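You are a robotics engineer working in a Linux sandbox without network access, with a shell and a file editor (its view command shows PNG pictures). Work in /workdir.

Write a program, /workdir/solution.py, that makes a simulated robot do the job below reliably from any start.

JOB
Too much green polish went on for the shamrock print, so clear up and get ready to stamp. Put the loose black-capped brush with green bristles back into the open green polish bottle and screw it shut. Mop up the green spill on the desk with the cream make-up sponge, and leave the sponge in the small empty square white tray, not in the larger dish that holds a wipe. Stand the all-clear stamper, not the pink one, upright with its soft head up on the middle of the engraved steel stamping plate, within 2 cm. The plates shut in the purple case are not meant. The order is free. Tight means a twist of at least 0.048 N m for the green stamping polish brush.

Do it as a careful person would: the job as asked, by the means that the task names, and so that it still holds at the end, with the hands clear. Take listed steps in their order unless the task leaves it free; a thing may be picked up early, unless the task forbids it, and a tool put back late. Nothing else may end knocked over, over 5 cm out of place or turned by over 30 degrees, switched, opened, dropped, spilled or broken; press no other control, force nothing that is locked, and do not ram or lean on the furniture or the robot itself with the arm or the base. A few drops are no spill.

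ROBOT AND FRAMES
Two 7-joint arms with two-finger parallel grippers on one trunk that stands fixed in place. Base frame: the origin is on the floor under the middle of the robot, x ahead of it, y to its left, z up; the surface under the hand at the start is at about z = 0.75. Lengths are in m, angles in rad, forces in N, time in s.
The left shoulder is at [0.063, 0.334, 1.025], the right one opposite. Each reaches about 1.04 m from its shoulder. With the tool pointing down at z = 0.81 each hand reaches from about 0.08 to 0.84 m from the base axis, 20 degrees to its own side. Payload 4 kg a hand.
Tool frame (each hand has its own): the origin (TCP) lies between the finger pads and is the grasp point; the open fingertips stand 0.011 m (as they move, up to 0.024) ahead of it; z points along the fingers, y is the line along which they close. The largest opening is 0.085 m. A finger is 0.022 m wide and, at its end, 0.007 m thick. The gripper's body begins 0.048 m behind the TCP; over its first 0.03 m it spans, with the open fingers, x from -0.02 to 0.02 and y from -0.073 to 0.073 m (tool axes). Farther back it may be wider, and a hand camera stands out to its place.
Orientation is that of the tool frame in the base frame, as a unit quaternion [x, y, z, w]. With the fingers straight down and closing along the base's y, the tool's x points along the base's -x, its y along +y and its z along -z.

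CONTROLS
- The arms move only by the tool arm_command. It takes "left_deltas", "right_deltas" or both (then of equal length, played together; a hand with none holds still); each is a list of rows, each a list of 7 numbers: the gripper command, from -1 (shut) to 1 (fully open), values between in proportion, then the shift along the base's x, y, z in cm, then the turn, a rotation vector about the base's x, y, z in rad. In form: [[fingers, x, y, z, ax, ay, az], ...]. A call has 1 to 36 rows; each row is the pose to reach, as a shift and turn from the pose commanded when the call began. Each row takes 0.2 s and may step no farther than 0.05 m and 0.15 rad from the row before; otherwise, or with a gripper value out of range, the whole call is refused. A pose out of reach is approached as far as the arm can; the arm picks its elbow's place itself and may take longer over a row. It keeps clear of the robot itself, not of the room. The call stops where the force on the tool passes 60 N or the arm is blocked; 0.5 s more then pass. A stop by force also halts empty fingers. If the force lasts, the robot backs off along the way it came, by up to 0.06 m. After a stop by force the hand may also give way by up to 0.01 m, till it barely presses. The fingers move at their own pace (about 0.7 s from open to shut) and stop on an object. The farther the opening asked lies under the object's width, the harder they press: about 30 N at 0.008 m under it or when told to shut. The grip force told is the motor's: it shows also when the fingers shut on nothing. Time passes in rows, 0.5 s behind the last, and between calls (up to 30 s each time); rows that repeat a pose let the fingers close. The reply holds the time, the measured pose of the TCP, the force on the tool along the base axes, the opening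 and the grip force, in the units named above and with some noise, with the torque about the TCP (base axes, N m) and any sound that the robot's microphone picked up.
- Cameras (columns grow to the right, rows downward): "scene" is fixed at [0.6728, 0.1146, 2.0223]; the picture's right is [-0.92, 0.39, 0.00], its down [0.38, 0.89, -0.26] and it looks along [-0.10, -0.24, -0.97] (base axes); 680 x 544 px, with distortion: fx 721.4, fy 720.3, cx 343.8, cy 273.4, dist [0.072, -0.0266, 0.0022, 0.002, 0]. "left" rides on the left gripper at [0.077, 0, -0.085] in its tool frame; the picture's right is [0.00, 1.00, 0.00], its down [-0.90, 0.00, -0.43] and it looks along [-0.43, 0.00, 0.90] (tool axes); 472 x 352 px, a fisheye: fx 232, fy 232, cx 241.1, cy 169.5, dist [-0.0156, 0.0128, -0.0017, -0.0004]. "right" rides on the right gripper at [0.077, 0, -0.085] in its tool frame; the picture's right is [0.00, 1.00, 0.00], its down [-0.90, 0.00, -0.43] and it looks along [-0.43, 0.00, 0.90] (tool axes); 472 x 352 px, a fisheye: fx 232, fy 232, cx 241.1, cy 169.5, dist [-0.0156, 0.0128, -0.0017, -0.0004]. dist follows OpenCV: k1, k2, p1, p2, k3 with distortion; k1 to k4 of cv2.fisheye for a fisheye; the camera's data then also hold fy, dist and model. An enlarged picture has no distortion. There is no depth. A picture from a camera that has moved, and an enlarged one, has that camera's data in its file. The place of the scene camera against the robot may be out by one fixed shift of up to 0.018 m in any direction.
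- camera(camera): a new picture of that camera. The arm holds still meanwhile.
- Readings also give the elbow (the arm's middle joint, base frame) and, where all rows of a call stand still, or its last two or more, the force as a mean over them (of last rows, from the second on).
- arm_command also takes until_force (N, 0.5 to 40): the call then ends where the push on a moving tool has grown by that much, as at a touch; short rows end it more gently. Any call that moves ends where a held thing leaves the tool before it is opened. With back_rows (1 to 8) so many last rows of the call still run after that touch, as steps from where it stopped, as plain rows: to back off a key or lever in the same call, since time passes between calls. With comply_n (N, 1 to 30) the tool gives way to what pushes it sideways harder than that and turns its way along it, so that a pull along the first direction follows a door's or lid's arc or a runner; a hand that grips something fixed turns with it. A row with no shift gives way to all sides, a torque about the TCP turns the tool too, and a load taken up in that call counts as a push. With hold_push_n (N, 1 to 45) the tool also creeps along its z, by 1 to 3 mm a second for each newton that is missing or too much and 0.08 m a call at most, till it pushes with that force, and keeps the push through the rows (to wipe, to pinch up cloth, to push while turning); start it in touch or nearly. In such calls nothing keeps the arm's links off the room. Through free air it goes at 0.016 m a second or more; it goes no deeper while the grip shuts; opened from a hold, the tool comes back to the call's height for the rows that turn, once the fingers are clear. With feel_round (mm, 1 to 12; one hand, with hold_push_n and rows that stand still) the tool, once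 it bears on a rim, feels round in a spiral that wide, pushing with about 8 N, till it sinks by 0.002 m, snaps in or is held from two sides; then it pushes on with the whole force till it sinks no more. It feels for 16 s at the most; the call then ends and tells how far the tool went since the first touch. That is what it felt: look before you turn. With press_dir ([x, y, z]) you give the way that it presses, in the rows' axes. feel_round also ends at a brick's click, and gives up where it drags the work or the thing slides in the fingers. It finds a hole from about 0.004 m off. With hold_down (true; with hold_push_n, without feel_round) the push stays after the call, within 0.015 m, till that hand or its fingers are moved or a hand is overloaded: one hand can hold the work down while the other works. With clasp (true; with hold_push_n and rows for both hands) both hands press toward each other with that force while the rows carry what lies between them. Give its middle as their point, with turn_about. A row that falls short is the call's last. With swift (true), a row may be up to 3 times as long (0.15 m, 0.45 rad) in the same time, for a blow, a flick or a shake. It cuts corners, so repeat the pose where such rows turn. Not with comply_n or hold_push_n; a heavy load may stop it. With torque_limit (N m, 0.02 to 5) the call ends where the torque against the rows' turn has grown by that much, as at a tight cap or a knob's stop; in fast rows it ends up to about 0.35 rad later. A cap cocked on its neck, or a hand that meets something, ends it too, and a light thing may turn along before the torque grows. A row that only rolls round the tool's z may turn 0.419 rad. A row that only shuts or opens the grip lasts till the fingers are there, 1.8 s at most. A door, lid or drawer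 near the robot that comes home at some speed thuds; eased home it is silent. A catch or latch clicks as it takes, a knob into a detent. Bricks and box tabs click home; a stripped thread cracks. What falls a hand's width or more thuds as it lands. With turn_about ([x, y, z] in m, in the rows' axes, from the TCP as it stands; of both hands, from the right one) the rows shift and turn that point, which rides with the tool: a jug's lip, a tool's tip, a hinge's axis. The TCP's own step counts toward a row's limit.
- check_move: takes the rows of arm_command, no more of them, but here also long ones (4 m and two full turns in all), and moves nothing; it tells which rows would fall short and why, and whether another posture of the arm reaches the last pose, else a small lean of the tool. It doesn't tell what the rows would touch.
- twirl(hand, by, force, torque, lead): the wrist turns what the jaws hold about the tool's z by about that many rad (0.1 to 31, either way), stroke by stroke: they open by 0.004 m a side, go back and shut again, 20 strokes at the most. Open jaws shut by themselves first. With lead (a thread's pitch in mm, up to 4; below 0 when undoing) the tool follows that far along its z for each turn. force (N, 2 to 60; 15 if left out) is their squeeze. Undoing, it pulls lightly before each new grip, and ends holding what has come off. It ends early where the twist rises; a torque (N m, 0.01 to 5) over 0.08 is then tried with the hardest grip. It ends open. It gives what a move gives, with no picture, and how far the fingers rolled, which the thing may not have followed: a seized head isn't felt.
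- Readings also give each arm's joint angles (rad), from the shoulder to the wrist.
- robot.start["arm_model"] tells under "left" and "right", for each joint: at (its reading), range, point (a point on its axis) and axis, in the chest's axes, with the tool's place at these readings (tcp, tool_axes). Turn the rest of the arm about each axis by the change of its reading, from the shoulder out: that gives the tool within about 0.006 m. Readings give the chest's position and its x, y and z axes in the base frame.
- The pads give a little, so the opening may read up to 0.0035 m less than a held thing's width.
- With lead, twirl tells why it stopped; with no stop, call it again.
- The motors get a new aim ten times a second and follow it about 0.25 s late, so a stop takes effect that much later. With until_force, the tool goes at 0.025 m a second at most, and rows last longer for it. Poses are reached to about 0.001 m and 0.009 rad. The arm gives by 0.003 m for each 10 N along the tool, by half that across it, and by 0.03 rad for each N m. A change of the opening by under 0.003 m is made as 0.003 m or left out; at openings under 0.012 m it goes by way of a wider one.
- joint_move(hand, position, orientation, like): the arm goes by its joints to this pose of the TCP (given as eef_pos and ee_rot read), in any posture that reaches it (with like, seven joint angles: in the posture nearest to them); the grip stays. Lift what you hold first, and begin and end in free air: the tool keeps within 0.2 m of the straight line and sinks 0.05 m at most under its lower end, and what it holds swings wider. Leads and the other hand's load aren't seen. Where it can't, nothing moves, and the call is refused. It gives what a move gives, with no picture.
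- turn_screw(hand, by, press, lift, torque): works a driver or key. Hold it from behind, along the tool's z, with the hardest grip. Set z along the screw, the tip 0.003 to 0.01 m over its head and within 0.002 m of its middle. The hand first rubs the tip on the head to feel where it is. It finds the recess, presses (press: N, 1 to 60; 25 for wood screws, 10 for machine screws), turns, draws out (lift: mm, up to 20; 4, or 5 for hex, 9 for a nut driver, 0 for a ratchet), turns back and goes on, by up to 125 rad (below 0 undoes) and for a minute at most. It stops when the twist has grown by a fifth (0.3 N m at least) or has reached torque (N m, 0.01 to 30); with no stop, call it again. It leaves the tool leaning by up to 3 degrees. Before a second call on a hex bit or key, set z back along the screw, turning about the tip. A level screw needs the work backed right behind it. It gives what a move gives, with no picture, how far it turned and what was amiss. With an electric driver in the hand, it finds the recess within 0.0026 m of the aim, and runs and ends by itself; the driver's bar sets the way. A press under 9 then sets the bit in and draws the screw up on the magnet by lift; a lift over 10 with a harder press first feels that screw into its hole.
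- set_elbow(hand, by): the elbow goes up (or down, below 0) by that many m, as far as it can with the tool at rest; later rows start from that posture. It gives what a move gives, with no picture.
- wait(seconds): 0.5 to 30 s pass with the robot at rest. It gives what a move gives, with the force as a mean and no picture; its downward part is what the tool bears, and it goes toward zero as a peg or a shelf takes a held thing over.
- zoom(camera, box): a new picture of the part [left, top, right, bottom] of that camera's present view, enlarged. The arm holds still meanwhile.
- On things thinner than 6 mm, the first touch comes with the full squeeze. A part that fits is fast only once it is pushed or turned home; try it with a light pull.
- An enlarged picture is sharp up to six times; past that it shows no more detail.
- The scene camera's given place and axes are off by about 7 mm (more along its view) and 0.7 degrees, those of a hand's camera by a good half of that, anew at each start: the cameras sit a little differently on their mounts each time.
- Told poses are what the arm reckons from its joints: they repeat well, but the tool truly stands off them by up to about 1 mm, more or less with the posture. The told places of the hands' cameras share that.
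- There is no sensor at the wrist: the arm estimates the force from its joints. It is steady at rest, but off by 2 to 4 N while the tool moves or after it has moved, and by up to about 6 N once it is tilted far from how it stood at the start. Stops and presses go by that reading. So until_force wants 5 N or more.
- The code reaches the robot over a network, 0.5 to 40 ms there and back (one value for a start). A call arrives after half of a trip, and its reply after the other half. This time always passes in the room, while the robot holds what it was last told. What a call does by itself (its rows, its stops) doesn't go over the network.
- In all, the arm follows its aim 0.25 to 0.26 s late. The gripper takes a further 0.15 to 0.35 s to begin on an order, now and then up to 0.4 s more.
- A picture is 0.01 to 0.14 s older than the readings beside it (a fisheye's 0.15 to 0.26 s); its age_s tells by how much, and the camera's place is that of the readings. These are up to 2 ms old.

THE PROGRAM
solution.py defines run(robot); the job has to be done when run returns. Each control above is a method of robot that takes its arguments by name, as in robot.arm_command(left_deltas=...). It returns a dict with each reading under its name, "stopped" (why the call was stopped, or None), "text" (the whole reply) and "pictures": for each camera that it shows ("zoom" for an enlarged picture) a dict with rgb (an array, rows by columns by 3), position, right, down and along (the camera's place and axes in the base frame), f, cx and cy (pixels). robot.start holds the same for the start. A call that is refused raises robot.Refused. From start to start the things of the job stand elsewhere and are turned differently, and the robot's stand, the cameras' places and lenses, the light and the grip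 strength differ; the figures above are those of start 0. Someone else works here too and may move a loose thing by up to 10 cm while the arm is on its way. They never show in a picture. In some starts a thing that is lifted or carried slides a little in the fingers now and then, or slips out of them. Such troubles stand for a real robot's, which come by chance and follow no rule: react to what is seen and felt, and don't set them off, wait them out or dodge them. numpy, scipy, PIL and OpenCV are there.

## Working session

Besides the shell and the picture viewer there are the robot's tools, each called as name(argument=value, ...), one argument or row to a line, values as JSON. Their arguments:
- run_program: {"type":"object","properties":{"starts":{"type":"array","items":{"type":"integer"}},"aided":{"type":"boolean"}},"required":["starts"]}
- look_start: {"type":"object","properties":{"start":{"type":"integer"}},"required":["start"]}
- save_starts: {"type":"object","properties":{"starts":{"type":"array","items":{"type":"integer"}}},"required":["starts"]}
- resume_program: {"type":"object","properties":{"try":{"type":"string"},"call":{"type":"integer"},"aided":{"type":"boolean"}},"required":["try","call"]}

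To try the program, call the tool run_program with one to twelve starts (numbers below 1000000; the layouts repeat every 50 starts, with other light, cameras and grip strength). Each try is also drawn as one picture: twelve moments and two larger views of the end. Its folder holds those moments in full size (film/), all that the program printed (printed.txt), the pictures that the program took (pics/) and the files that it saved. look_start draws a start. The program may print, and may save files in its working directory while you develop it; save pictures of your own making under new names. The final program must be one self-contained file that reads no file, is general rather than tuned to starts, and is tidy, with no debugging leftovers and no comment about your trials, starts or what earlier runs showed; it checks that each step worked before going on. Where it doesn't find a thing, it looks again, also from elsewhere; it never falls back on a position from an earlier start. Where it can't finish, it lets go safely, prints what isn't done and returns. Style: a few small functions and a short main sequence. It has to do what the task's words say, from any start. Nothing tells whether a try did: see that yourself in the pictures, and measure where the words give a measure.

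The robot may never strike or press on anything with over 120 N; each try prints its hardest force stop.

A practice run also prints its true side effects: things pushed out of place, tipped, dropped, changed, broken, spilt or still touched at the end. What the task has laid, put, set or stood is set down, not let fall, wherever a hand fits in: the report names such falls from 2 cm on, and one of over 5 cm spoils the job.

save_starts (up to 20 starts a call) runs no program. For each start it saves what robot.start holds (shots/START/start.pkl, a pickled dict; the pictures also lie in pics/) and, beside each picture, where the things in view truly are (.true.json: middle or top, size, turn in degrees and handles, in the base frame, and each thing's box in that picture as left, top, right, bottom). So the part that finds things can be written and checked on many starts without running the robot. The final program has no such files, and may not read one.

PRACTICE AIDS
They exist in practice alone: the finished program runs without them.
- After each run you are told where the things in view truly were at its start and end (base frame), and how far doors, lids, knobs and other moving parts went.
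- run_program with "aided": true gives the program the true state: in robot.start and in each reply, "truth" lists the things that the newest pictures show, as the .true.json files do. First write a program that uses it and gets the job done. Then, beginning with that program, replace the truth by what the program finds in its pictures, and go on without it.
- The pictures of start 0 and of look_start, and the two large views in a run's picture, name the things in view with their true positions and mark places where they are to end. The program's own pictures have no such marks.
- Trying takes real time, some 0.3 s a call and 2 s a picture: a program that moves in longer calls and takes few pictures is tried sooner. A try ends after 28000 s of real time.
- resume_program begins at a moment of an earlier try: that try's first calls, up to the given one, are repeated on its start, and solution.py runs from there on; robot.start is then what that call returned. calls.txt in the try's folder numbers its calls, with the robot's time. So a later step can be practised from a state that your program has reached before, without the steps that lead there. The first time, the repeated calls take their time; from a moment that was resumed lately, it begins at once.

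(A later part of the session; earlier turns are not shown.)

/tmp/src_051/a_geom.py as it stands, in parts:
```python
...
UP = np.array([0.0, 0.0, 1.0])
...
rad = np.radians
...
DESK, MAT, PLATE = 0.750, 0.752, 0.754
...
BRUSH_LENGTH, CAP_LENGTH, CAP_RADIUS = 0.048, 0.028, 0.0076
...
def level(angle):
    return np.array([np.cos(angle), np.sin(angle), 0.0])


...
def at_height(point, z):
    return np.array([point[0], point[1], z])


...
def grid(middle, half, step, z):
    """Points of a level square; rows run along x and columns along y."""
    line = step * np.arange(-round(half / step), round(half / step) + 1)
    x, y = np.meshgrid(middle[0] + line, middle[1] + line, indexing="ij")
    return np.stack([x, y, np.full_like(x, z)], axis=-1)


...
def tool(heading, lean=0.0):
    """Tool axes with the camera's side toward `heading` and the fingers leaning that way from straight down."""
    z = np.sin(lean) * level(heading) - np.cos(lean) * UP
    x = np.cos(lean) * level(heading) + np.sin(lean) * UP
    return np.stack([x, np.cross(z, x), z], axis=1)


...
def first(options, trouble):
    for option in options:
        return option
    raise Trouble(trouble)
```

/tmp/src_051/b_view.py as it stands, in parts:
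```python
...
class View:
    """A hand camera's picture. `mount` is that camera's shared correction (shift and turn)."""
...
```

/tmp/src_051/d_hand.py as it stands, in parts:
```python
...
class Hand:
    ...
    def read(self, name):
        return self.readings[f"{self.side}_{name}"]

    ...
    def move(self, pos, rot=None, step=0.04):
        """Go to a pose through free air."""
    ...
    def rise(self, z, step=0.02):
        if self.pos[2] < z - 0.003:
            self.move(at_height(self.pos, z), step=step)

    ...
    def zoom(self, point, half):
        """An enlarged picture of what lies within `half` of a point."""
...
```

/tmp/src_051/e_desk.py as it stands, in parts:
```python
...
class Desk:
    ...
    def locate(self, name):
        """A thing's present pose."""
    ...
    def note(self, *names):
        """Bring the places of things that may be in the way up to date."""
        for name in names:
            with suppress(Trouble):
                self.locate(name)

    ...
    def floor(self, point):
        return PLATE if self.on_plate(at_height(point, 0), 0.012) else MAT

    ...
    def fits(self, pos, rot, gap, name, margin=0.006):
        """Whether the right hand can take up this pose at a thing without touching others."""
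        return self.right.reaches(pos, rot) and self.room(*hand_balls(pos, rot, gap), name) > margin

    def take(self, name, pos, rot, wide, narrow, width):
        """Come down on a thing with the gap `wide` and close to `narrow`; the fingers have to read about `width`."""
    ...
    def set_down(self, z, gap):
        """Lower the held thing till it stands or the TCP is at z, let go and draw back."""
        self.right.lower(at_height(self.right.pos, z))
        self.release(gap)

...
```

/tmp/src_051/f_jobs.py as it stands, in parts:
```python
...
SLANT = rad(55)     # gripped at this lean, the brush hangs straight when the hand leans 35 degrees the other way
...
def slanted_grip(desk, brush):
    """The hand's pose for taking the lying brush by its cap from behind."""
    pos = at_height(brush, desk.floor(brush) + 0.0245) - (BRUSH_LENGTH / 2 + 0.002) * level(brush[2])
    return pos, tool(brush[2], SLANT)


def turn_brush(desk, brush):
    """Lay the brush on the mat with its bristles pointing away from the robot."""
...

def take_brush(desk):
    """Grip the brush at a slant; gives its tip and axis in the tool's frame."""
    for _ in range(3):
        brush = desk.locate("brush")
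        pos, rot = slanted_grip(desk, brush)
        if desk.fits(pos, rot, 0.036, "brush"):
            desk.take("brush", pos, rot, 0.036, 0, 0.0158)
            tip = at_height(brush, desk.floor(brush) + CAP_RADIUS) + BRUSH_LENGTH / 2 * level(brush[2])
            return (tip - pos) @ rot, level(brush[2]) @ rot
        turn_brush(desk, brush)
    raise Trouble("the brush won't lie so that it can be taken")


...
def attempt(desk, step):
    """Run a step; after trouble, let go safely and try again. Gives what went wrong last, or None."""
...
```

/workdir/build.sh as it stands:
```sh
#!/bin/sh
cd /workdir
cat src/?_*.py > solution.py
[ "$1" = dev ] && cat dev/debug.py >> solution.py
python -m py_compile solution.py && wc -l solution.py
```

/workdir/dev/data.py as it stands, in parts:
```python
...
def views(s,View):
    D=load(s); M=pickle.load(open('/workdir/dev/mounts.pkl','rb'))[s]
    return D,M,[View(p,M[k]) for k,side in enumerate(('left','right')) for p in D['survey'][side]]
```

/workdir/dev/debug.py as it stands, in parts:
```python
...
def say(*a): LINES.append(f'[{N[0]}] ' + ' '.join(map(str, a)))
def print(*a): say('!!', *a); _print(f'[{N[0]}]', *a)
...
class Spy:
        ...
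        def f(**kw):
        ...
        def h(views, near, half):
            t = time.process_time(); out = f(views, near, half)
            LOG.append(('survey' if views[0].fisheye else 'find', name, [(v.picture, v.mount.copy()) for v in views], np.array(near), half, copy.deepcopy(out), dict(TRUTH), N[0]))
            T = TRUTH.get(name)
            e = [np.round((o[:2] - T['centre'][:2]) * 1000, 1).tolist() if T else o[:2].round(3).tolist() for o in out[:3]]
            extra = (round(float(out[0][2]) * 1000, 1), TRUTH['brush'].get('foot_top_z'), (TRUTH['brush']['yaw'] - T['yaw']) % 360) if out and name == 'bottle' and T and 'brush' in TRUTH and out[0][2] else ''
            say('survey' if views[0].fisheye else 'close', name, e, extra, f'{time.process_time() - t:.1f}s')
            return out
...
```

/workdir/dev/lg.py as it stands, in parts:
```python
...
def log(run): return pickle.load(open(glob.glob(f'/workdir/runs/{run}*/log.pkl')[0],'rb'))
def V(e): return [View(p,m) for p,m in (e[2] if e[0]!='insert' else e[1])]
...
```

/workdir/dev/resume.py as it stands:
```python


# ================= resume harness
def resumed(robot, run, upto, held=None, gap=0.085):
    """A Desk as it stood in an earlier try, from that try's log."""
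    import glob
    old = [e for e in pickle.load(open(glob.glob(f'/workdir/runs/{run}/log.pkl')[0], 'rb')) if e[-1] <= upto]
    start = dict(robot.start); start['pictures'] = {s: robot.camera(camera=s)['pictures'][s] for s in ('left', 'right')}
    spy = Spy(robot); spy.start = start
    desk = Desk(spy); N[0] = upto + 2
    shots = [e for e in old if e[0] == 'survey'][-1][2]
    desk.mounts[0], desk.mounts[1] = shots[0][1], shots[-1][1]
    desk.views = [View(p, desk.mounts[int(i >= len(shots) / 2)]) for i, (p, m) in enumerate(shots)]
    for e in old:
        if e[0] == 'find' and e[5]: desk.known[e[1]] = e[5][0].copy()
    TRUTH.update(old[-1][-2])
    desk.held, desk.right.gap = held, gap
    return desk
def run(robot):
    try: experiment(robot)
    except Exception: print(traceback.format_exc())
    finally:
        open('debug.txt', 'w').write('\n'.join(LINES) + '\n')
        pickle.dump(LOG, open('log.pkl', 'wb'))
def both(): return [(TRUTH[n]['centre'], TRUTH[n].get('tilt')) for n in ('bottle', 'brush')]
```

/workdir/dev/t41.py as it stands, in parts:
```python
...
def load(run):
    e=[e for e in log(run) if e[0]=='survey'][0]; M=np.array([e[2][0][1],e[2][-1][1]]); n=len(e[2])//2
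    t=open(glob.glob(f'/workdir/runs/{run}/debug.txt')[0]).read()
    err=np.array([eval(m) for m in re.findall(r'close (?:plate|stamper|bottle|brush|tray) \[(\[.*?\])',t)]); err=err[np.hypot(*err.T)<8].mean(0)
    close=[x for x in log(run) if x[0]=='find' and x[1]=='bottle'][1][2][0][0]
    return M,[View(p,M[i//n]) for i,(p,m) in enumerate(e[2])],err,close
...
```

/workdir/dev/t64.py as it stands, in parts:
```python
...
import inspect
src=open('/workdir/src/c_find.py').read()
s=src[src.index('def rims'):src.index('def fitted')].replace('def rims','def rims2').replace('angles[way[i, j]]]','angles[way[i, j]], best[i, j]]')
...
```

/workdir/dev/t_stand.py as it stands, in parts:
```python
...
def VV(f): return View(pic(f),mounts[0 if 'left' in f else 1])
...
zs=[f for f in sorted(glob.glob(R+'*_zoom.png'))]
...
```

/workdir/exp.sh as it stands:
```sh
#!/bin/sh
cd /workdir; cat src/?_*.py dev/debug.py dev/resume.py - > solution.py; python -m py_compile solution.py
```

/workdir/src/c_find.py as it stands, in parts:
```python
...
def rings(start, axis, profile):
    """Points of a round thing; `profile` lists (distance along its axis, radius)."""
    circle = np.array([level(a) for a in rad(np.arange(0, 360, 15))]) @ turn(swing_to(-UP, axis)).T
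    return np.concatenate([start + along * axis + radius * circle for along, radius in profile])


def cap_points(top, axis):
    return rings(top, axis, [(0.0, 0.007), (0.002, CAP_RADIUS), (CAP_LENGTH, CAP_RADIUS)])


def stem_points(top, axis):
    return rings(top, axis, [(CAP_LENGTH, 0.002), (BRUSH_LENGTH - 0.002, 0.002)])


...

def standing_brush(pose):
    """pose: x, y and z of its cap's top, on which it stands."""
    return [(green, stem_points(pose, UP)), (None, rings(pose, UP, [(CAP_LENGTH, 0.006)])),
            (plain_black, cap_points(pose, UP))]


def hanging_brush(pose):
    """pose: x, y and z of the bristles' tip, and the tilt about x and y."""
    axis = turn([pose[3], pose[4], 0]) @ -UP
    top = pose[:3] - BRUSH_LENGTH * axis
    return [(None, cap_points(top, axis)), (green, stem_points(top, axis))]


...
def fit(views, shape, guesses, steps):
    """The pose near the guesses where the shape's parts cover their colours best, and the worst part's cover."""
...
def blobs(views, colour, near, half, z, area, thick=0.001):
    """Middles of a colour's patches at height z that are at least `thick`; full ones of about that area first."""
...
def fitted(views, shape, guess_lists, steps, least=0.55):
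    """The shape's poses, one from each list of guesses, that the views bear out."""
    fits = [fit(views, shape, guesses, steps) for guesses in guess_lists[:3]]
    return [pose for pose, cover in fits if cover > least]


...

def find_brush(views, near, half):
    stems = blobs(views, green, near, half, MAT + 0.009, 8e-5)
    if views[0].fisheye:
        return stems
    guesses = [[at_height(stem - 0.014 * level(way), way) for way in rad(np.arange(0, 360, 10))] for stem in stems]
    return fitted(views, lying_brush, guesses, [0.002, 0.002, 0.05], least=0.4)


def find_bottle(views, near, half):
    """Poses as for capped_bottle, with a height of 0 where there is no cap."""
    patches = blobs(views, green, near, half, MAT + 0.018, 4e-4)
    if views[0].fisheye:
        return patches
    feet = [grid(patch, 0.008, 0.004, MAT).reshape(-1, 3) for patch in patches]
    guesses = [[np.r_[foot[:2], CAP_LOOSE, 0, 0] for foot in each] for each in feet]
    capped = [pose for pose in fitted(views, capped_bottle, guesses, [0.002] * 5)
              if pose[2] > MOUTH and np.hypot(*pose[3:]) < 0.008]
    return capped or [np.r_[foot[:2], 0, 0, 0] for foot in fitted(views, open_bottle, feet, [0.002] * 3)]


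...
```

View /workdir/view/a.png

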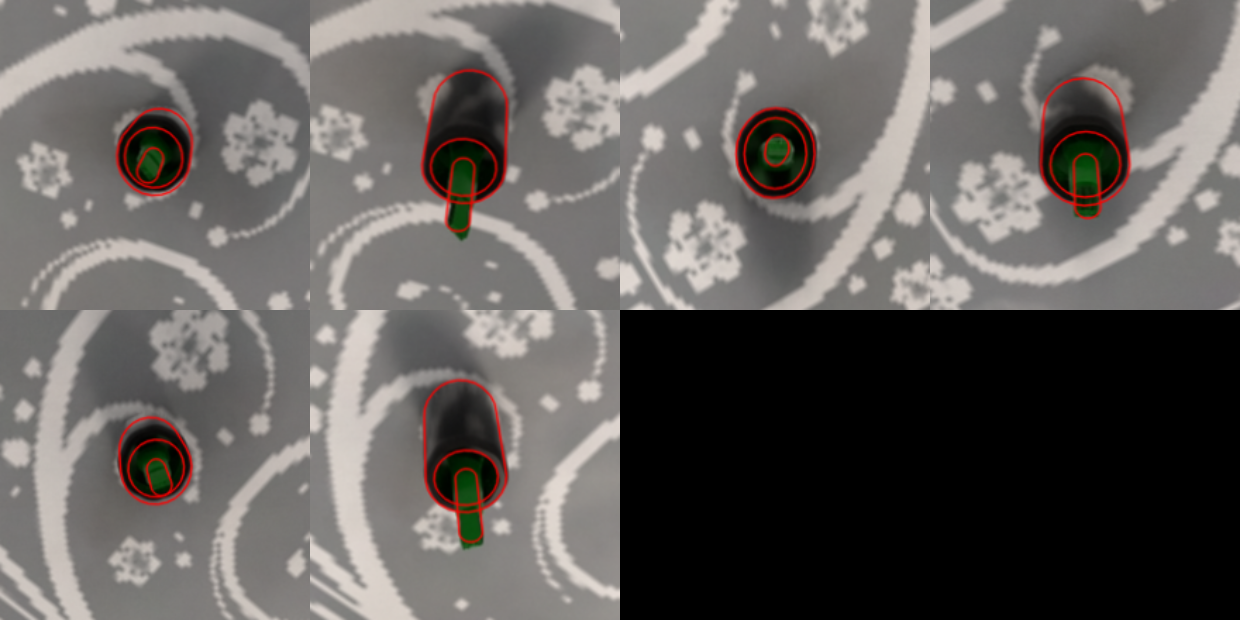

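```bash
cd /workdir; python - <<'E'
p='src/c_find.py'; s=open(p).read()
a=s.index('def standing_brush'); b=s.index('def hanging_brush')
s=s[:a]+'''def standing_brush(pose):
    """pose: x and y of the place where it stands on its cap."""
    top = at_height(pose, MAT)
    hollow = rings(top, UP, [(CAP_LENGTH, 0.006)])
    return [(green, stem_points(top, UP)), (None, hollow), (plain_black, cap_points(top, UP))]


'''+s[b:]
a=s.index('def find_brush'); b=s.index('def find_bottle')
s=s[:a]+'''def find_brush(views, near, half):
    """Poses as for lying_brush, with NaN for the way where it stands on its cap."""
    stems, raised = (blobs(views, green, near, half, MAT + z, 8e-5) for z in (0.009, 0.03))
    if views[0].fisheye:
        return stems + raised
    guesses = [[at_height(stem - 0.014 * level(way), way) for way in rad(np.arange(0, 360, 10))] for stem in stems]
    feet = [grid(stem, 0.006, 0.003, MAT).reshape(-1, 3)[:, :2] for stem in raised]
    return (fitted(views, lying_brush, guesses, [0.002, 0.002, 0.05], least=0.4)
            or [at_height(foot, np.nan) for foot in fitted(views, standing_brush, feet, [0.002] * 2, least=0.35)])


'''+s[b:]
open(p,'w').write(s)
p='src/f_jobs.py'; s=open(p).read()
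s=s.replace('''def take_brush(desk):
    """Grip the brush at a slant; gives its tip and axis in the tool's frame."""
    for _ in range(3):
        brush = desk.locate("brush")
        pos, rot = slanted_grip(desk, brush)
        if desk.fits(pos, rot, 0.036, "brush"):
            desk.take("brush", pos, rot, 0.036, 0, 0.0158)
            tip = at_height(brush, desk.floor(brush) + CAP_RADIUS) + BRUSH_LENGTH / 2 * level(brush[2])
            return (tip - pos) @ rot, level(brush[2]) @ rot
        turn_brush(desk, brush)
''','''def lay_brush(desk, brush):
    """Lay a brush that stands on its cap on its side."""
    foot = at_height(brush, desk.floor(brush))
    options = ([(foot + 0.0245 * UP - 0.019 * level(way), tool(way, SLANT)),
                (foot + 0.027 * UP, tool(way, SLANT - np.pi / 2))] for way in rad([-60, 90, -90, 60, 120, -30, 150]))
    start, end = first((poses for poses in options if all(desk.fits(*pose, 0.036, "brush") for pose in poses)),
                       "no way to lay the brush down")
    desk.take("brush", *start, 0.036, 0, 0.0158)
    desk.right.rise(end[0][2] + 0.018)
    desk.right.move(end[0] + 0.018 * UP, end[1], step=0.015)
    desk.set_down(end[0][2], 0.032)


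def take_brush(desk):
    """Grip the brush at a slant; gives its tip and axis in the tool's frame."""
    for _ in range(5):
        brush = desk.locate("brush")
        if np.isnan(brush[2]):
            lay_brush(desk, brush)
            continue
        pos, rot = slanted_grip(desk, brush)
        if desk.fits(pos, rot, 0.036, "brush"):
            desk.take("brush", pos, rot, 0.036, 0, 0.0158)
            tip = at_height(brush, desk.floor(brush) + CAP_RADIUS) + BRUSH_LENGTH / 2 * level(brush[2])
            return (tip - pos) @ rot, level(brush[2]) @ rot
        turn_brush(desk, brush)
''')
open(p,'w').write(s)
E
cat > dev/t_stand2.py <<'E'
from t_stand import *
i0=[i for i,f in enumerate(zs) if '233_' in f][0]
for i in range(i0,i0+6,2):
    print(find_brush([VV(f) for f in zs[i:i+2]],np.array([0.59,-0.125]),0.075))
n=0
for d in sorted(glob.glob('/workdir/runs/04[89]_*/log.pkl')+glob.glob('/workdir/runs/050_*/log.pkl'))[:14]:
    L=pickle.load(open(d,'rb')); out=[]
    for name in ('bottle','brush'):
        es=[e for e in L if e[0]=='find' and e[1]==name]
        for e in es[:2]+es[-1:]:
            vs=V(e); raised=blobs(vs,green,e[3],e[4],MAT+0.03,8e-5)
            out+=[(name,round(float(fit(vs,standing_brush,grid(x,0.006,0.003,MAT).reshape(-1,3)[:,:2],[0.002]*2)[1]),2)) for x in raised[:3]]
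    print(d.split('/')[-2],out,flush=True)
E
cd dev; time timeout 200 python t_stand2.py
```

```text
[array([ 0.5869, -0.1226,     nan])]
[array([ 0.5882, -0.1214,     nan])]
[array([ 0.5864, -0.1223,     nan])]
048_start1038 [('brush', 0.13), ('brush', 0.0), ('brush', 0.0)]
048_start1716 [('brush', 0.33), ('brush', 0.0), ('brush', 0.0), ('brush', 0.0)]
049_start2003 [('brush', 0.27), ('brush', 0.0), ('brush', 0.0)]
049_start2057 [('brush', 0.55), ('brush', 0.0), ('brush', 0.0)]
049_start2108 [('brush', 0.6), ('brush', 0.26), ('brush', 0.0)]
049_start2165 [('brush', 0.4), ('brush', 0.1), ('brush', 0.0)]
049_start2219 [('bottle', 0.0), ('bottle', 0.0), ('brush', 0.0), ('brush', 0.0), ('brush', 0.11), ('brush', 0.0), ('brush', 0.0)]
049_start2270 [('brush', 0.54), ('brush', 0.0), ('brush', 0.0), ('brush', 0.0), ('brush', 0.0)]
049_start2321 [('brush', 0.52), ('brush', 0.0), ('brush', 0.0), ('brush', 0.0), ('brush', 0.0)]
049_start2375 [('brush', 0.0), ('brush', 0.0), ('brush', 0.0)]
049_start2426 [('bottle', 0.0), ('brush', 0.0), ('brush', 0.0), ('brush', 0.0), ('brush', 0.0)]
049_start2480 [('brush', 0.53), ('brush', 0.15), ('brush', 0.0)]
050_start2057 [('brush', 0.55), ('brush', 0.0), ('brush', 0.0), ('brush', 0.0)]
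050_start2426 [('bottle', 0.0), ('brush', 0.0), ('brush', 0.0), ('brush', 0.11), ('brush', 0.0)]
real	0m50.970s
user	0m46.814s
sys	0m1.840s
```

```bash
cd /workdir; ./exp.sh <<'E'
def experiment(robot):
    import glob, json
    def pic(f):
        d=json.load(open(f.replace('.png','.json'))); d={k:(np.array(v) if isinstance(v,list) else v) for k,v in d.items()}
        d['rgb']=cv2.imread(f)[...,::-1].copy(); return d
    R='/workdir/runs/051_start40/pics/'
    fish=[f for f in sorted(glob.glob(R+'*_left.png')+glob.glob(R+'*_right.png')) if not f.split('/')[-1].startswith('000')][:22]
    start = dict(robot.start); start['pictures'] = {s: robot.camera(camera=s)['pictures'][s] for s in ('left', 'right')}
    spy = Spy(robot); spy.start = start
    desk = Desk(spy); N[0]=200
    desk.mounts[:] = np.array([[-0.0004,-0.0027,0.0029,-0.0034,-0.0033,0.004],[-0.0027,-0.0003,-0.0071,-0.0111,-0.0019,0.004]])
    desk.views=[View(pic(f),desk.mounts[0 if 'left' in f else 1]) for f in fish]
    desk.known.update(plate=np.array([0.668,-0.167,rad(-128+90+90)]),stamper=np.array([0.566,-0.267,0]),bottle=np.array([0.731,-0.1,0,0,0]),
        brush=np.array([0.6,-0.13,0.]),tray=np.array([0.4,-0.198,0.]),sponge=np.array([0.4,-0.198,0.]))
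    desk.held='brush'; desk.right.gap=0; desk.taken_at=(np.array([0.6694,-0.1688,0.7795]),desk.right.rot)
    desk.set_down(0.7775,0.032)
    desk.note('plate')
    say('plate',desk.known['plate'])
    for i in range(2):
        b=desk.locate('brush'); say('brush',b,TRUTH.get('brush'))
        if np.isnan(b[2]): lay_brush(desk,b)
    print(attempt(desk,close_bottle)); print(both())
E
```

```text
(no output)
```

resume_program(
  try="051_start40",
  call=198,
  aided=true,
)

```text
start 40: the program ran to its end; ended at 657 s after 153 calls; force stops 0; side effects: none; picture: runs/054_start40/film.png
truly, at the start (base frame, m): stamping polish bottle middle [0.731, -0.1, 0.768], turned -100.0 degrees; make-up sponge middle [0.41, 0.09, 0.761]; bead tray middle [0.4, -0.198, 0.755], turned -155.0 degrees; nail stamper middle [0.566, -0.267, 0.777], turned 177.0 degrees; spring stamping plate middle [0.668, -0.167, 0.753], turned -128.0 degrees; wipe dish middle [0.64, 0.135, 0.754], turned -86.0 degrees; lint-free wipe middle [0.645, 0.132, 0.755], its own corners [[0.609, 0.161, 0.755], [0.619, 0.102, 0.755], [0.68, 0.104, 0.755], [0.67, 0.163, 0.755]], 100% lying open; remover pump lid middle [0.757, 0.14, 0.849], turned to 0.1 degrees (shut 0.0, open 150.0); small hand towel middle [0.613, 0.288, 0.753], its own corners [[0.513, 0.391, 0.753], [0.507, 0.194, 0.753], [0.706, 0.188, 0.753], [0.712, 0.385, 0.753]], 100% lying open; scraper card middle [0.705, -0.002, 0.752], turned -12.0 degrees; green stamping polish brush middle [0.661, -0.175, 0.762], turned 116.0 degrees; flowered table mat middle [0.655, -0.15, 0.751], turned -90.0 degrees; remover pump bottle middle [0.761, 0.14, 0.8], turned -90.0 degrees; small glass cup middle [0.72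, -0.425, 0.765], turned -90.0 degrees; emery board middle [0.588, -0.56, 0.752], turned 0.0 degrees; thirty second key middle [0.585, -0.635, 0.829], slid to -0.0 (shut 0.0, open 0.002)
truly, at the end (base frame, m): stamping polish bottle middle [0.734, -0.101, 0.768], turned 38.0 degrees; make-up sponge middle [0.402, -0.199, 0.765]; bead tray middle [0.4, -0.198, 0.755], turned -155.0 degrees; nail stamper middle [0.566, -0.267, 0.777], turned 177.0 degrees; spring stamping plate middle [0.668, -0.167, 0.753], turned -128.0 degrees; green stamping polish brush middle [0.734, -0.101, 0.78], turned 177.0 degrees; flowered table mat middle [0.656, -0.15, 0.751], turned -90.0 degrees; scraper card middle [0.706, -0.002, 0.752], turned -12.0 degrees; gold stamping polish brush middle [0.89, -0.122, 0.786], turned -84.0 degrees; black stamping polish brush middle [0.89, -0.066, 0.786], turned -93.0 degrees; stamping polish bottle middle [0.89, -0.122, 0.775], turned -84.0 degrees; stamping polish bottle middle [0.89, -0.066, 0.775], turned -93.0 degrees; red stamping polish brush middle [0.89, -0.178, 0.786], turned -75.0 degrees; white stamping polish brush middle [0.89, -0.01, 0.786], turned -102.0 degrees; stamping polish bottle middle [0.89, -0.178, 0.775], turned -75.0 degrees; stamping polish bottle middle [0.89, -0.01, 0.775], turned -102.0 degrees
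truly, parts that move: remover pump lid turns from 0 (shut) to 150 (open) degrees: 0.1 at the start, 0.1 to 0.1 on the way, 0.1 at the end; thirty second key slides from 0 (shut) to 2 (open) mm: -0 at the start, -0 to -0 on the way, -0 at the end; plate case lid turns from 0 (shut) to 110 (open) degrees: -0 at the start, -0 to -0 on the way, -0 at the end
[351] None
[351] [([0.734, -0.101, 0.768], 0), ([0.734, -0.101, 0.78], 0)]
```

```bash
cd /workdir; cut -c1-260 runs/054_start40/debug.txt
```

```text
[201] lower short by -0.3 [0.4 0.2] [1.1, 0.5, 0.8] [ 0.2  0.9 -0.3  1.4  0.3  0.9 -1.1]
[208] close plate [[0.5, -1.0]]  5.9s
[208] plate [ 0.6685 -0.168   0.8901]
[212] close brush [[1.4, -1.3]]  0.9s
[212] brush [ 0.6034 -0.1323  5.7662] {'name': 'green stamping polish brush', 'centre': [0.602, -0.131, 0.759], 'size': [0.015, 0.015, 0.048], 'yaw': -138.0, 'tilt': 90, 'foot_top_z': [0.752, 0.767]}
[216] close brush [[1.2, -1.5]]  0.7s
[216] brush [ 0.6032 -0.1325  5.7659] {'name': 'green stamping polish brush', 'centre': [0.602, -0.131, 0.759], 'size': [0.015, 0.015, 0.048], 'yaw': -138.0, 'tilt': 90, 'foot_top_z': [0.752, 0.767]}
[220] close bottle [[0.7, -1.9]]  2.6s
[224] close plate [[0.0, -1.0]]  6.6s
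[228] close stamper [[1.0, -1.0]]  0.2s
[232] close brush [[1.5, -1.5]]  1.3s
[237] take brush [ 0.5809 -0.1196  0.7765] heading -30 lean 55 0.0156 39.8 [ 1.1  1.   0.5  1.8  1.3  0.6 -2.7]
[244] see off [ 0.5 -2.5 30.1] axis [ 0.0042  0.0009 -1.    ] mouth [ 0.7312 -0.1001  0.786 ] cover [0.82, 0.77] [0.731, -0.1, 0.768] [0.732, -0.102, 0.839] 0
[247] see off [0.2 0.4 9.9] axis [ 0.0052 -0.0053 -1.    ] mouth [ 0.7313 -0.1001  0.786 ] cover [0.8, 0.77] [0.731, -0.1, 0.768] [0.731, -0.099, 0.819] 0
[248] lower short by 2.7 [ 0.4 -0. ] [-0.9, -0.5, 4.6] [ 0.   0.9 -0.3  1.5 -0.3  0.2 -2.3]
[254] joint_move [ 0.1  0.2 -0.1  1.8  0.   1.2  0.1] [0.42, -0.2698, 1.0197] 468.1
[259] close bottle [[1.0, -0.3]] (56.7, [0.76, 0.808], 319.0) 1.3s
[264] take bottle [ 0.733  -0.1003  0.782 ] heading 19 lean 0 0.0276 39.9 [ 0.3  1.3 -0.   0.5  0.   1.4  0. ]
[267] lower short by 0.3 [0.2 0.2] [0.9, 0.2, 1.1] [ 0.4  1.1 -0.   0.8  0.   1.2 -0.1]
[274] close bottle [[-0.1, -0.2]] (56.3, [0.76, 0.808], 319.0) 4.1s
[279] felt 55.5
[284] take bottle [ 0.6876 -0.0714  0.813 ] heading 153 lean 0 0.0163 39.7 [ 0.3  1.2 -0.4  0.7  0.4  1.3  2.1]
[285] stroke end [0.6914, -0.0691, 0.8109] [0.3, 0.4, 23.3] 39.9
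[293] close bottle [[1.2, -1.2]] (55.0, [0.758, 0.806], 66.0) 2.7s
[298] felt 53.8
[303] take bottle [ 0.6918 -0.0714  0.813 ] heading 153 lean 0 0.0163 39.4 [ 0.3  1.2 -0.4  0.7  0.4  1.3  2.1]
[304] stroke end [0.6936, -0.0684, 0.8101] [2.5, 0.4, 23.7] 39.8
[312] close bottle [[1.0, -0.3]] (52.8, [0.756, 0.804], 182.0) 2.5s
[317] felt 52.5
[322] take bottle [ 0.6956 -0.0705  0.813 ] heading 153 lean 0 0.0163 39.8 [ 0.3  1.2 -0.4  0.7  0.4  1.3  2.1]
[323] stroke end [0.6935, -0.07, 0.8115] [2.3, -3.0, 24.1] 40.2
[331] close bottle [[1.2, -0.4]] (52.8, [0.756, 0.804], 139.0) 3.2s
[336] felt 52.1
[341] take bottle [ 0.6952 -0.0714  0.782 ] heading 19 lean 0 0.0276 39.9 [ 0.4  1.2 -0.   0.7  0.   1.3 -0.1]
[344] lower short by 0.7 [0.3 0.4] [1.0, -0.3, 1.6] [ 0.3  1.3 -0.   0.5  0.   1.4  0. ]
[351] close bottle [[0.3, -0.3]] (53.5, [0.756, 0.804], 139.0) 1.3s
[351] !! None
[351] !! [([0.734, -0.101, 0.768], 0), ([0.734, -0.101, 0.78], 0)]
```

```bash
cd /workdir; ./exp.sh <<'E'
def experiment(robot):
    import glob, json
    def pic(f):
        d=json.load(open(f.replace('.png','.json'))); d={k:(np.array(v) if isinstance(v,list) else v) for k,v in d.items()}
        d['rgb']=cv2.imread(f)[...,::-1].copy(); return d
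    R='/workdir/runs/051_start40/pics/'
    fish=[f for f in sorted(glob.glob(R+'*_left.png')+glob.glob(R+'*_right.png')) if not f.split('/')[-1].startswith('000')][:22]
    start = dict(robot.start); start['pictures'] = {s: robot.camera(camera=s)['pictures'][s] for s in ('left', 'right')}
    spy = Spy(robot); spy.start = start
    desk = Desk(spy); N[0]=200
    note(robot.start); say(TRUTH.get('brush'))
    desk.mounts[:] = np.array([[-0.0004,-0.0027,0.0029,-0.0034,-0.0033,0.004],[-0.0027,-0.0003,-0.0071,-0.0111,-0.0019,0.004]])
    desk.views=[View(pic(f),desk.mounts[0 if 'left' in f else 1]) for f in fish]
    desk.known.update(plate=np.array([0.668,-0.167,0.89]),stamper=np.array([0.566,-0.267,0]),bottle=np.array([0.731,-0.1,0,0,0]),
        brush=np.array([0.6,-0.13,0.]),tray=np.array([0.4,-0.198,0.]),sponge=np.array([0.4,-0.198,0.]))
    desk.held='brush'; desk.right.gap=0; desk.taken_at=(np.array([0.6694,-0.1688,0.7795]),desk.right.rot)
    desk.set_down(0.7775,0.032)
    b=desk.locate('brush'); say('brush',b,TRUTH.get('brush'))
    if not np.isnan(b[2]):
        way=b[2]; pos=at_height(b,MAT+0.027); h=desk.right
        desk.take('brush',pos,tool(way,rad(-35)),0.036,0,0.0158)
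        h.rise(MAT+0.05); h.move(h.pos,tool(way,SLANT),step=0.015)
        desk.set_down(MAT+0.0235,0.036)
        b=desk.locate('brush'); say('stood',b,TRUTH.get('brush'))
    if np.isnan(b[2]):
        lay_brush(desk,b)
        b=desk.locate('brush'); say('laid',b,TRUTH.get('brush'))
E
```

```text
(no output)
```

resume_program(
  try="051_start40",
  call=198,
  aided=true,
)

```text
start 40: the program ran to its end; ended at 437 s after 40 calls; force stops 0; side effects: none; picture: runs/055_start40/film.png
truly, at the start (base frame, m): stamping polish bottle middle [0.731, -0.1, 0.768], turned -100.0 degrees; make-up sponge middle [0.41, 0.09, 0.761]; bead tray middle [0.4, -0.198, 0.755], turned -155.0 degrees; nail stamper middle [0.566, -0.267, 0.777], turned 177.0 degrees; spring stamping plate middle [0.668, -0.167, 0.753], turned -128.0 degrees; wipe dish middle [0.64, 0.135, 0.754], turned -86.0 degrees; lint-free wipe middle [0.645, 0.132, 0.755], its own corners [[0.609, 0.161, 0.755], [0.619, 0.102, 0.755], [0.68, 0.104, 0.755], [0.67, 0.163, 0.755]], 100% lying open; remover pump lid middle [0.757, 0.14, 0.849], turned to 0.1 degrees (shut 0.0, open 150.0); small hand towel middle [0.613, 0.288, 0.753], its own corners [[0.513, 0.391, 0.753], [0.507, 0.194, 0.753], [0.706, 0.188, 0.753], [0.712, 0.385, 0.753]], 100% lying open; scraper card middle [0.705, -0.002, 0.752], turned -12.0 degrees; green stamping polish brush middle [0.661, -0.175, 0.762], turned 116.0 degrees; flowered table mat middle [0.655, -0.15, 0.751], turned -90.0 degrees; remover pump bottle middle [0.761, 0.14, 0.8], turned -90.0 degrees; small glass cup middle [0.72, -0.425, 0.765], turned -90.0 degrees; emery board middle [0.588, -0.56, 0.752], turned 0.0 degrees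; thirty second key middle [0.585, -0.635, 0.829], slid to -0.0 (shut 0.0, open 0.002)
truly, at the end (base frame, m): stamping polish bottle middle [0.731, -0.1, 0.768], turned -100.0 degrees; make-up sponge middle [0.402, -0.199, 0.765]; bead tray middle [0.4, -0.198, 0.755], turned -155.0 degrees; nail stamper middle [0.566, -0.267, 0.777], turned 177.0 degrees; spring stamping plate middle [0.668, -0.167, 0.753], turned -128.0 degrees; green stamping polish brush middle [0.621, -0.144, 0.759], turned -150.0 degrees; flowered table mat middle [0.655, -0.15, 0.751], turned -90.0 degrees; scraper card middle [0.705, -0.002, 0.752], turned -12.0 degrees; lint-free wipe middle [0.645, 0.132, 0.755], its own corners [[0.609, 0.161, 0.755], [0.619, 0.102, 0.755], [0.68, 0.104, 0.755], [0.67, 0.163, 0.755]], 100% lying open; wipe dish middle [0.64, 0.135, 0.754], turned -86.0 degrees; small glass cup middle [0.72, -0.425, 0.765], turned -90.0 degrees; plate case lid middle [0.65, 0.47, 0.782], turned to -0.0 degrees (shut 0.0, open 110.0); remover pump bottle middle [0.761, 0.14, 0.8], turned -90.0 degrees; love stamping plate middle [0.648, 0.468, 0.758], turned -89.0 degrees; plate case middle [0.648, 0.47, 0.765], turned -90.0 degrees; winter stamping plate middle [0.65, 0.47, 0.755], turned -90.0 degrees
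truly, parts that move: remover pump lid turns from 0 (shut) to 150 (open) degrees: 0.1 at the start, 0.1 to 0.1 on the way, 0.1 at the end; thirty second key slides from 0 (shut) to 2 (open) mm: -0 at the start, -0 to -0 on the way, -0 at the end; plate case lid turns from 0 (shut) to 110 (open) degrees: -0 at the start, -0 to -0 on the way, -0 at the end
```

```bash
cd /workdir; cut -c1-260 runs/055_start40/debug.txt
```

```text
[200] {'name': 'green stamping polish brush', 'centre': [0.602, -0.131, 0.772], 'size': [0.015, 0.015, 0.048], 'yaw': 63.0, 'tilt': 90, 'foot_top_z': [0.764, 0.78]}
[201] lower short by 0.0 [0.6 0.2] [1.4, 0.0, 0.4] [ 0.2  0.9 -0.3  1.4  0.3  0.9 -1.1]
[208] close brush [[1.1, -1.5]]  1.0s
[208] brush [ 0.6041 -0.1325  5.7691] {'name': 'green stamping polish brush', 'centre': [0.603, -0.131, 0.759], 'size': [0.015, 0.015, 0.048], 'yaw': -138.0, 'tilt': 90, 'foot_top_z': [0.752, 0.767]}
[213] take brush [ 0.6041 -0.1325  0.779 ] heading -29 lean 35 0.0151 39.6 [ 0.1  1.4 -0.4  0.6  0.   1.7 -0.8]
[216] lower short by 1.6 [ 0.2 -0.4] [0.4, -1.8, 2.0] [ 1.3  1.2  0.8  1.8  0.9  0.3 -2.4]
[223] close brush [[1.1, -0.6]]  2.2s
[223] stood [ 0.6221 -0.1436     nan] {'name': 'green stamping polish brush', 'centre': [0.621, -0.143, 0.776], 'size': [0.015, 0.015, 0.048], 'yaw': 150.0, 'tilt': 180, 'foot_top_z': [0.752, 0.8]}
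[228] take brush [ 0.6126 -0.1271  0.7765] heading -60 lean 55 0.0163 39.6 [ 1.   1.2  0.4  1.2  0.6  1.1 -2.2]
[231] lower short by -0.7 [-0.9 -0.1] [1.6, 1.0, 1.0] [-0.1  1.2 -0.4  1.  -0.2  1.3 -1.1]
[238] close brush [[1.4, -1.1]]  0.9s
[238] laid [ 0.6224 -0.1451  5.2301] {'name': 'green stamping polish brush', 'centre': [0.621, -0.144, 0.759], 'size': [0.015, 0.015, 0.048], 'yaw': -150.0, 'tilt': 90, 'foot_top_z': [0.748, 0.77]}
```

```bash
cd /workdir; ./build.sh; awk 'length>120{print FILENAME": "FNR}' solution.py; python -m pyflakes solution.py 2>&1 | head; cat > dev/ends.py <<'E'
import cv2,glob,sys,numpy as np
ims=[]
for d in sorted(glob.glob(f'/workdir/runs/{sys.argv[1]}_*')):
    fs=sorted(glob.glob(d+'/film/*.png'))
    pair=[cv2.resize(cv2.imread(f)[130:400,90:540],(400,240),interpolation=cv2.INTER_AREA) for f in (fs[0],fs[-1])]
    cv2.putText(pair[0],d.split('start')[-1],(5,22),0,0.8,(0,0,255),2)
    ims.append(np.hstack(pair))
if len(ims)%2: ims.append(ims[0]*0)
cv2.imwrite('/workdir/view/a.png',np.vstack([np.hstack(ims[i:i+2]) for i in range(0,len(ims),2)]))
E
python dev/ends.py 051
```

```text
1153 solution.py
python3.13: No module named pyflakes
```

View /workdir/view/a.png

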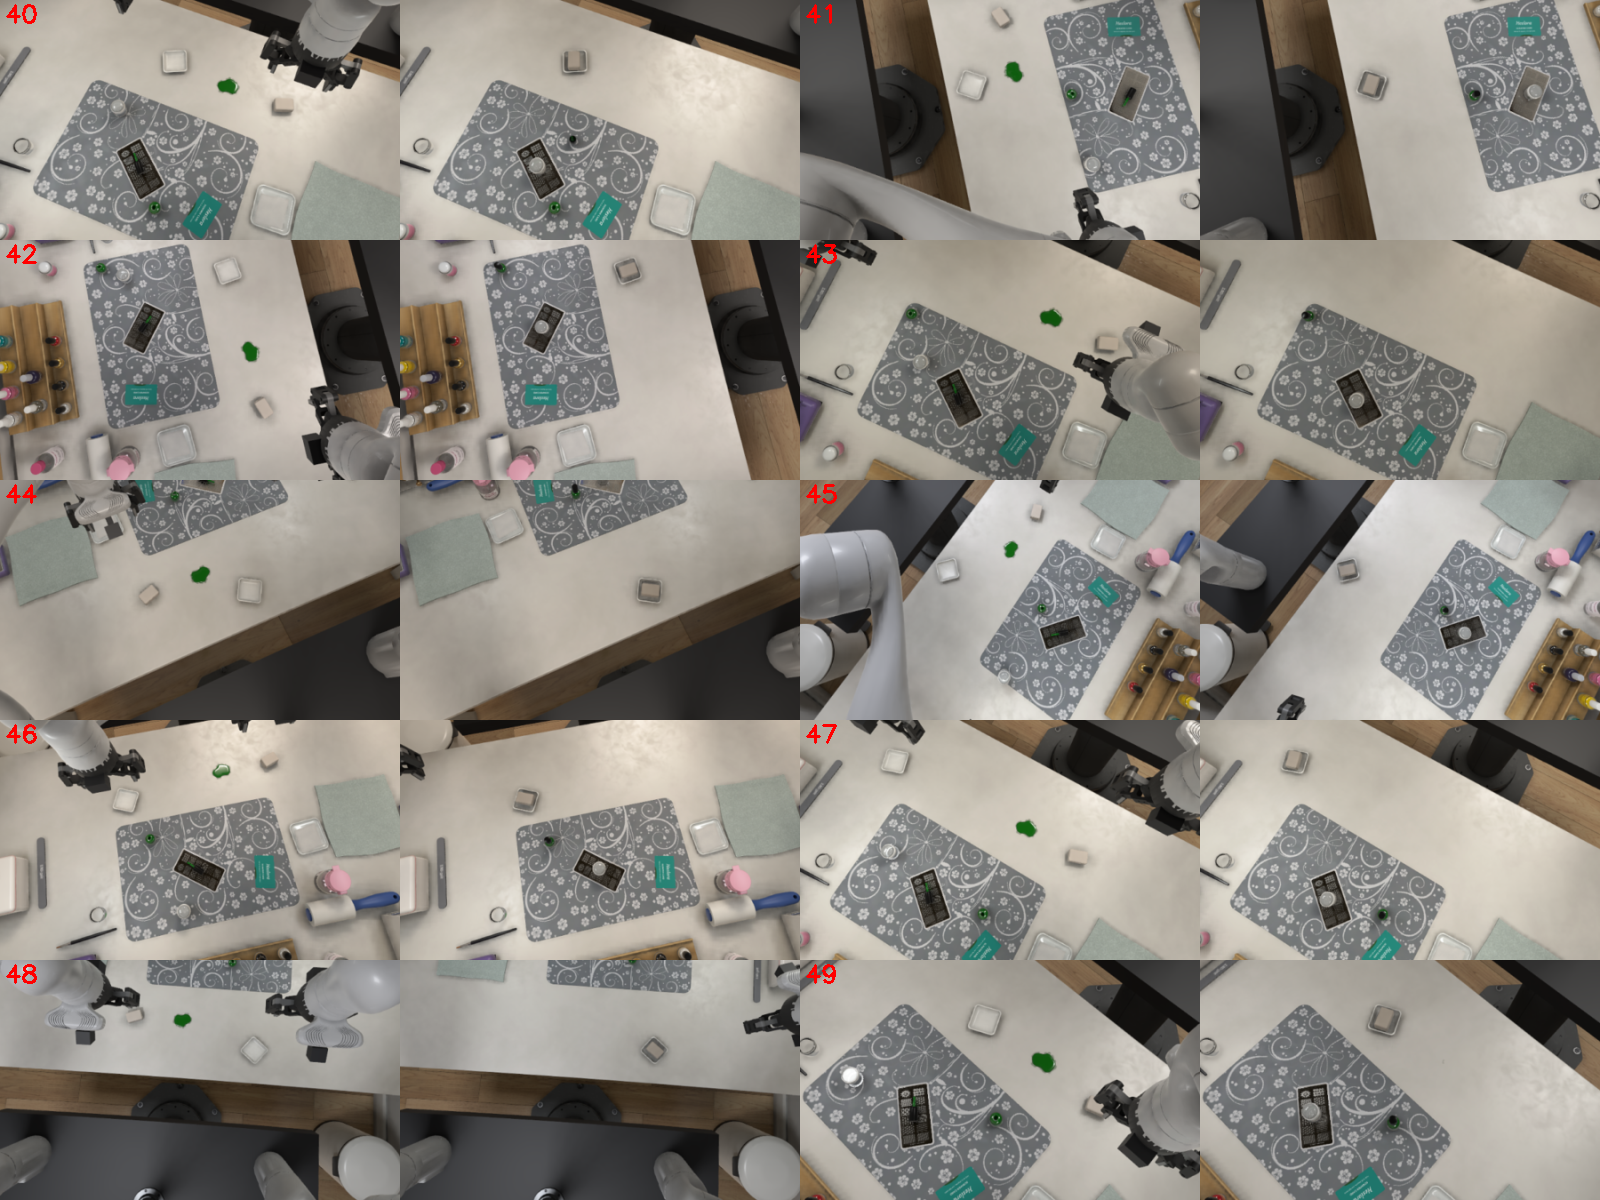

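```bash
cd /workdir; python - <<'E'
import cv2,glob,numpy as np
d='runs/051_start49'
fs=sorted(glob.glob(d+'/film/*.png'))
a=[cv2.resize(cv2.imread(f)[205:285,323:403],(400,400),interpolation=cv2.INTER_CUBIC) for f in (fs[0],fs[-1])]
calls=[l.split() for l in open(d+'/calls.txt')]
z=[c for c in calls if c[-1]=='zoom']; zs=sorted(glob.glob(d+'/pics/*zoom.png'))
lastwait=max(int(c[0]) for c in calls if c[-1]=='wait')
sel=[f for f,c in zip(zs,z) if int(c[0])>lastwait][:3]; prev=[f for f,c in zip(zs,z) if int(c[0])<lastwait][-3:]
a+=[cv2.resize(cv2.imread(f),(400,400)) for f in prev+sel]
cv2.imwrite('view/a.png',np.vstack([np.hstack(a[:4]),np.hstack(a[4:8])]))
E
```

```text
(no output)
```

View /workdir/view/a.png

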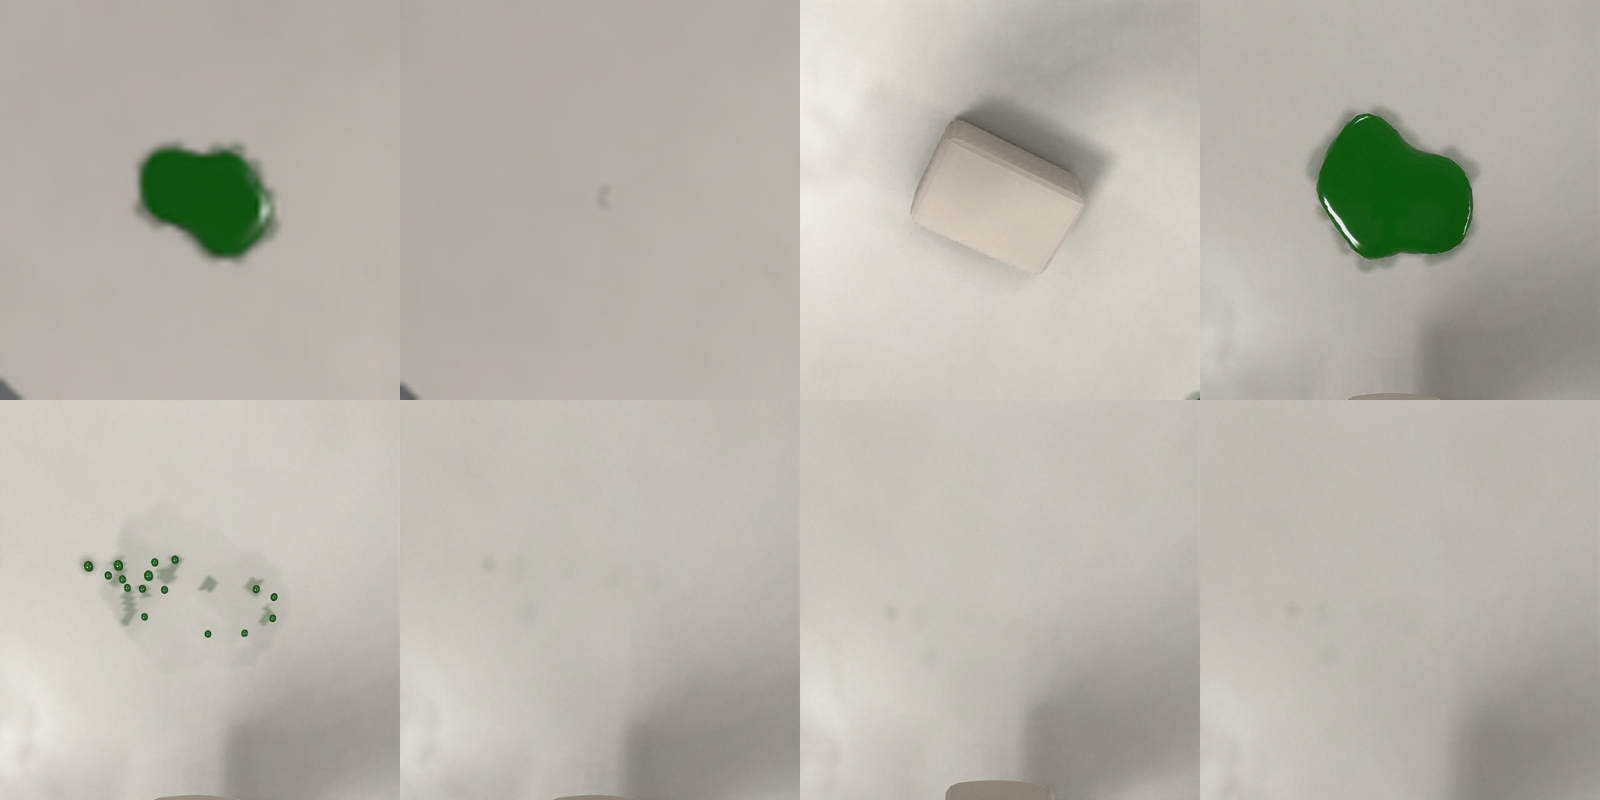

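```bash
cd /workdir; ls runs shots 2>/dev/null | grep -E "3040|3101|3157|3212|3268|3323|3379|3434|3496|3515"; grep -nE "debug|TRUTH|truth|open\(|pickle" solution.py | grep -v "MORPH_OPEN" | head; cp solution.py /tmp/solution_056.py; md5sum solution.py
```

```text
f34a674e1c608735369906c4cb5afb06  solution.py
```

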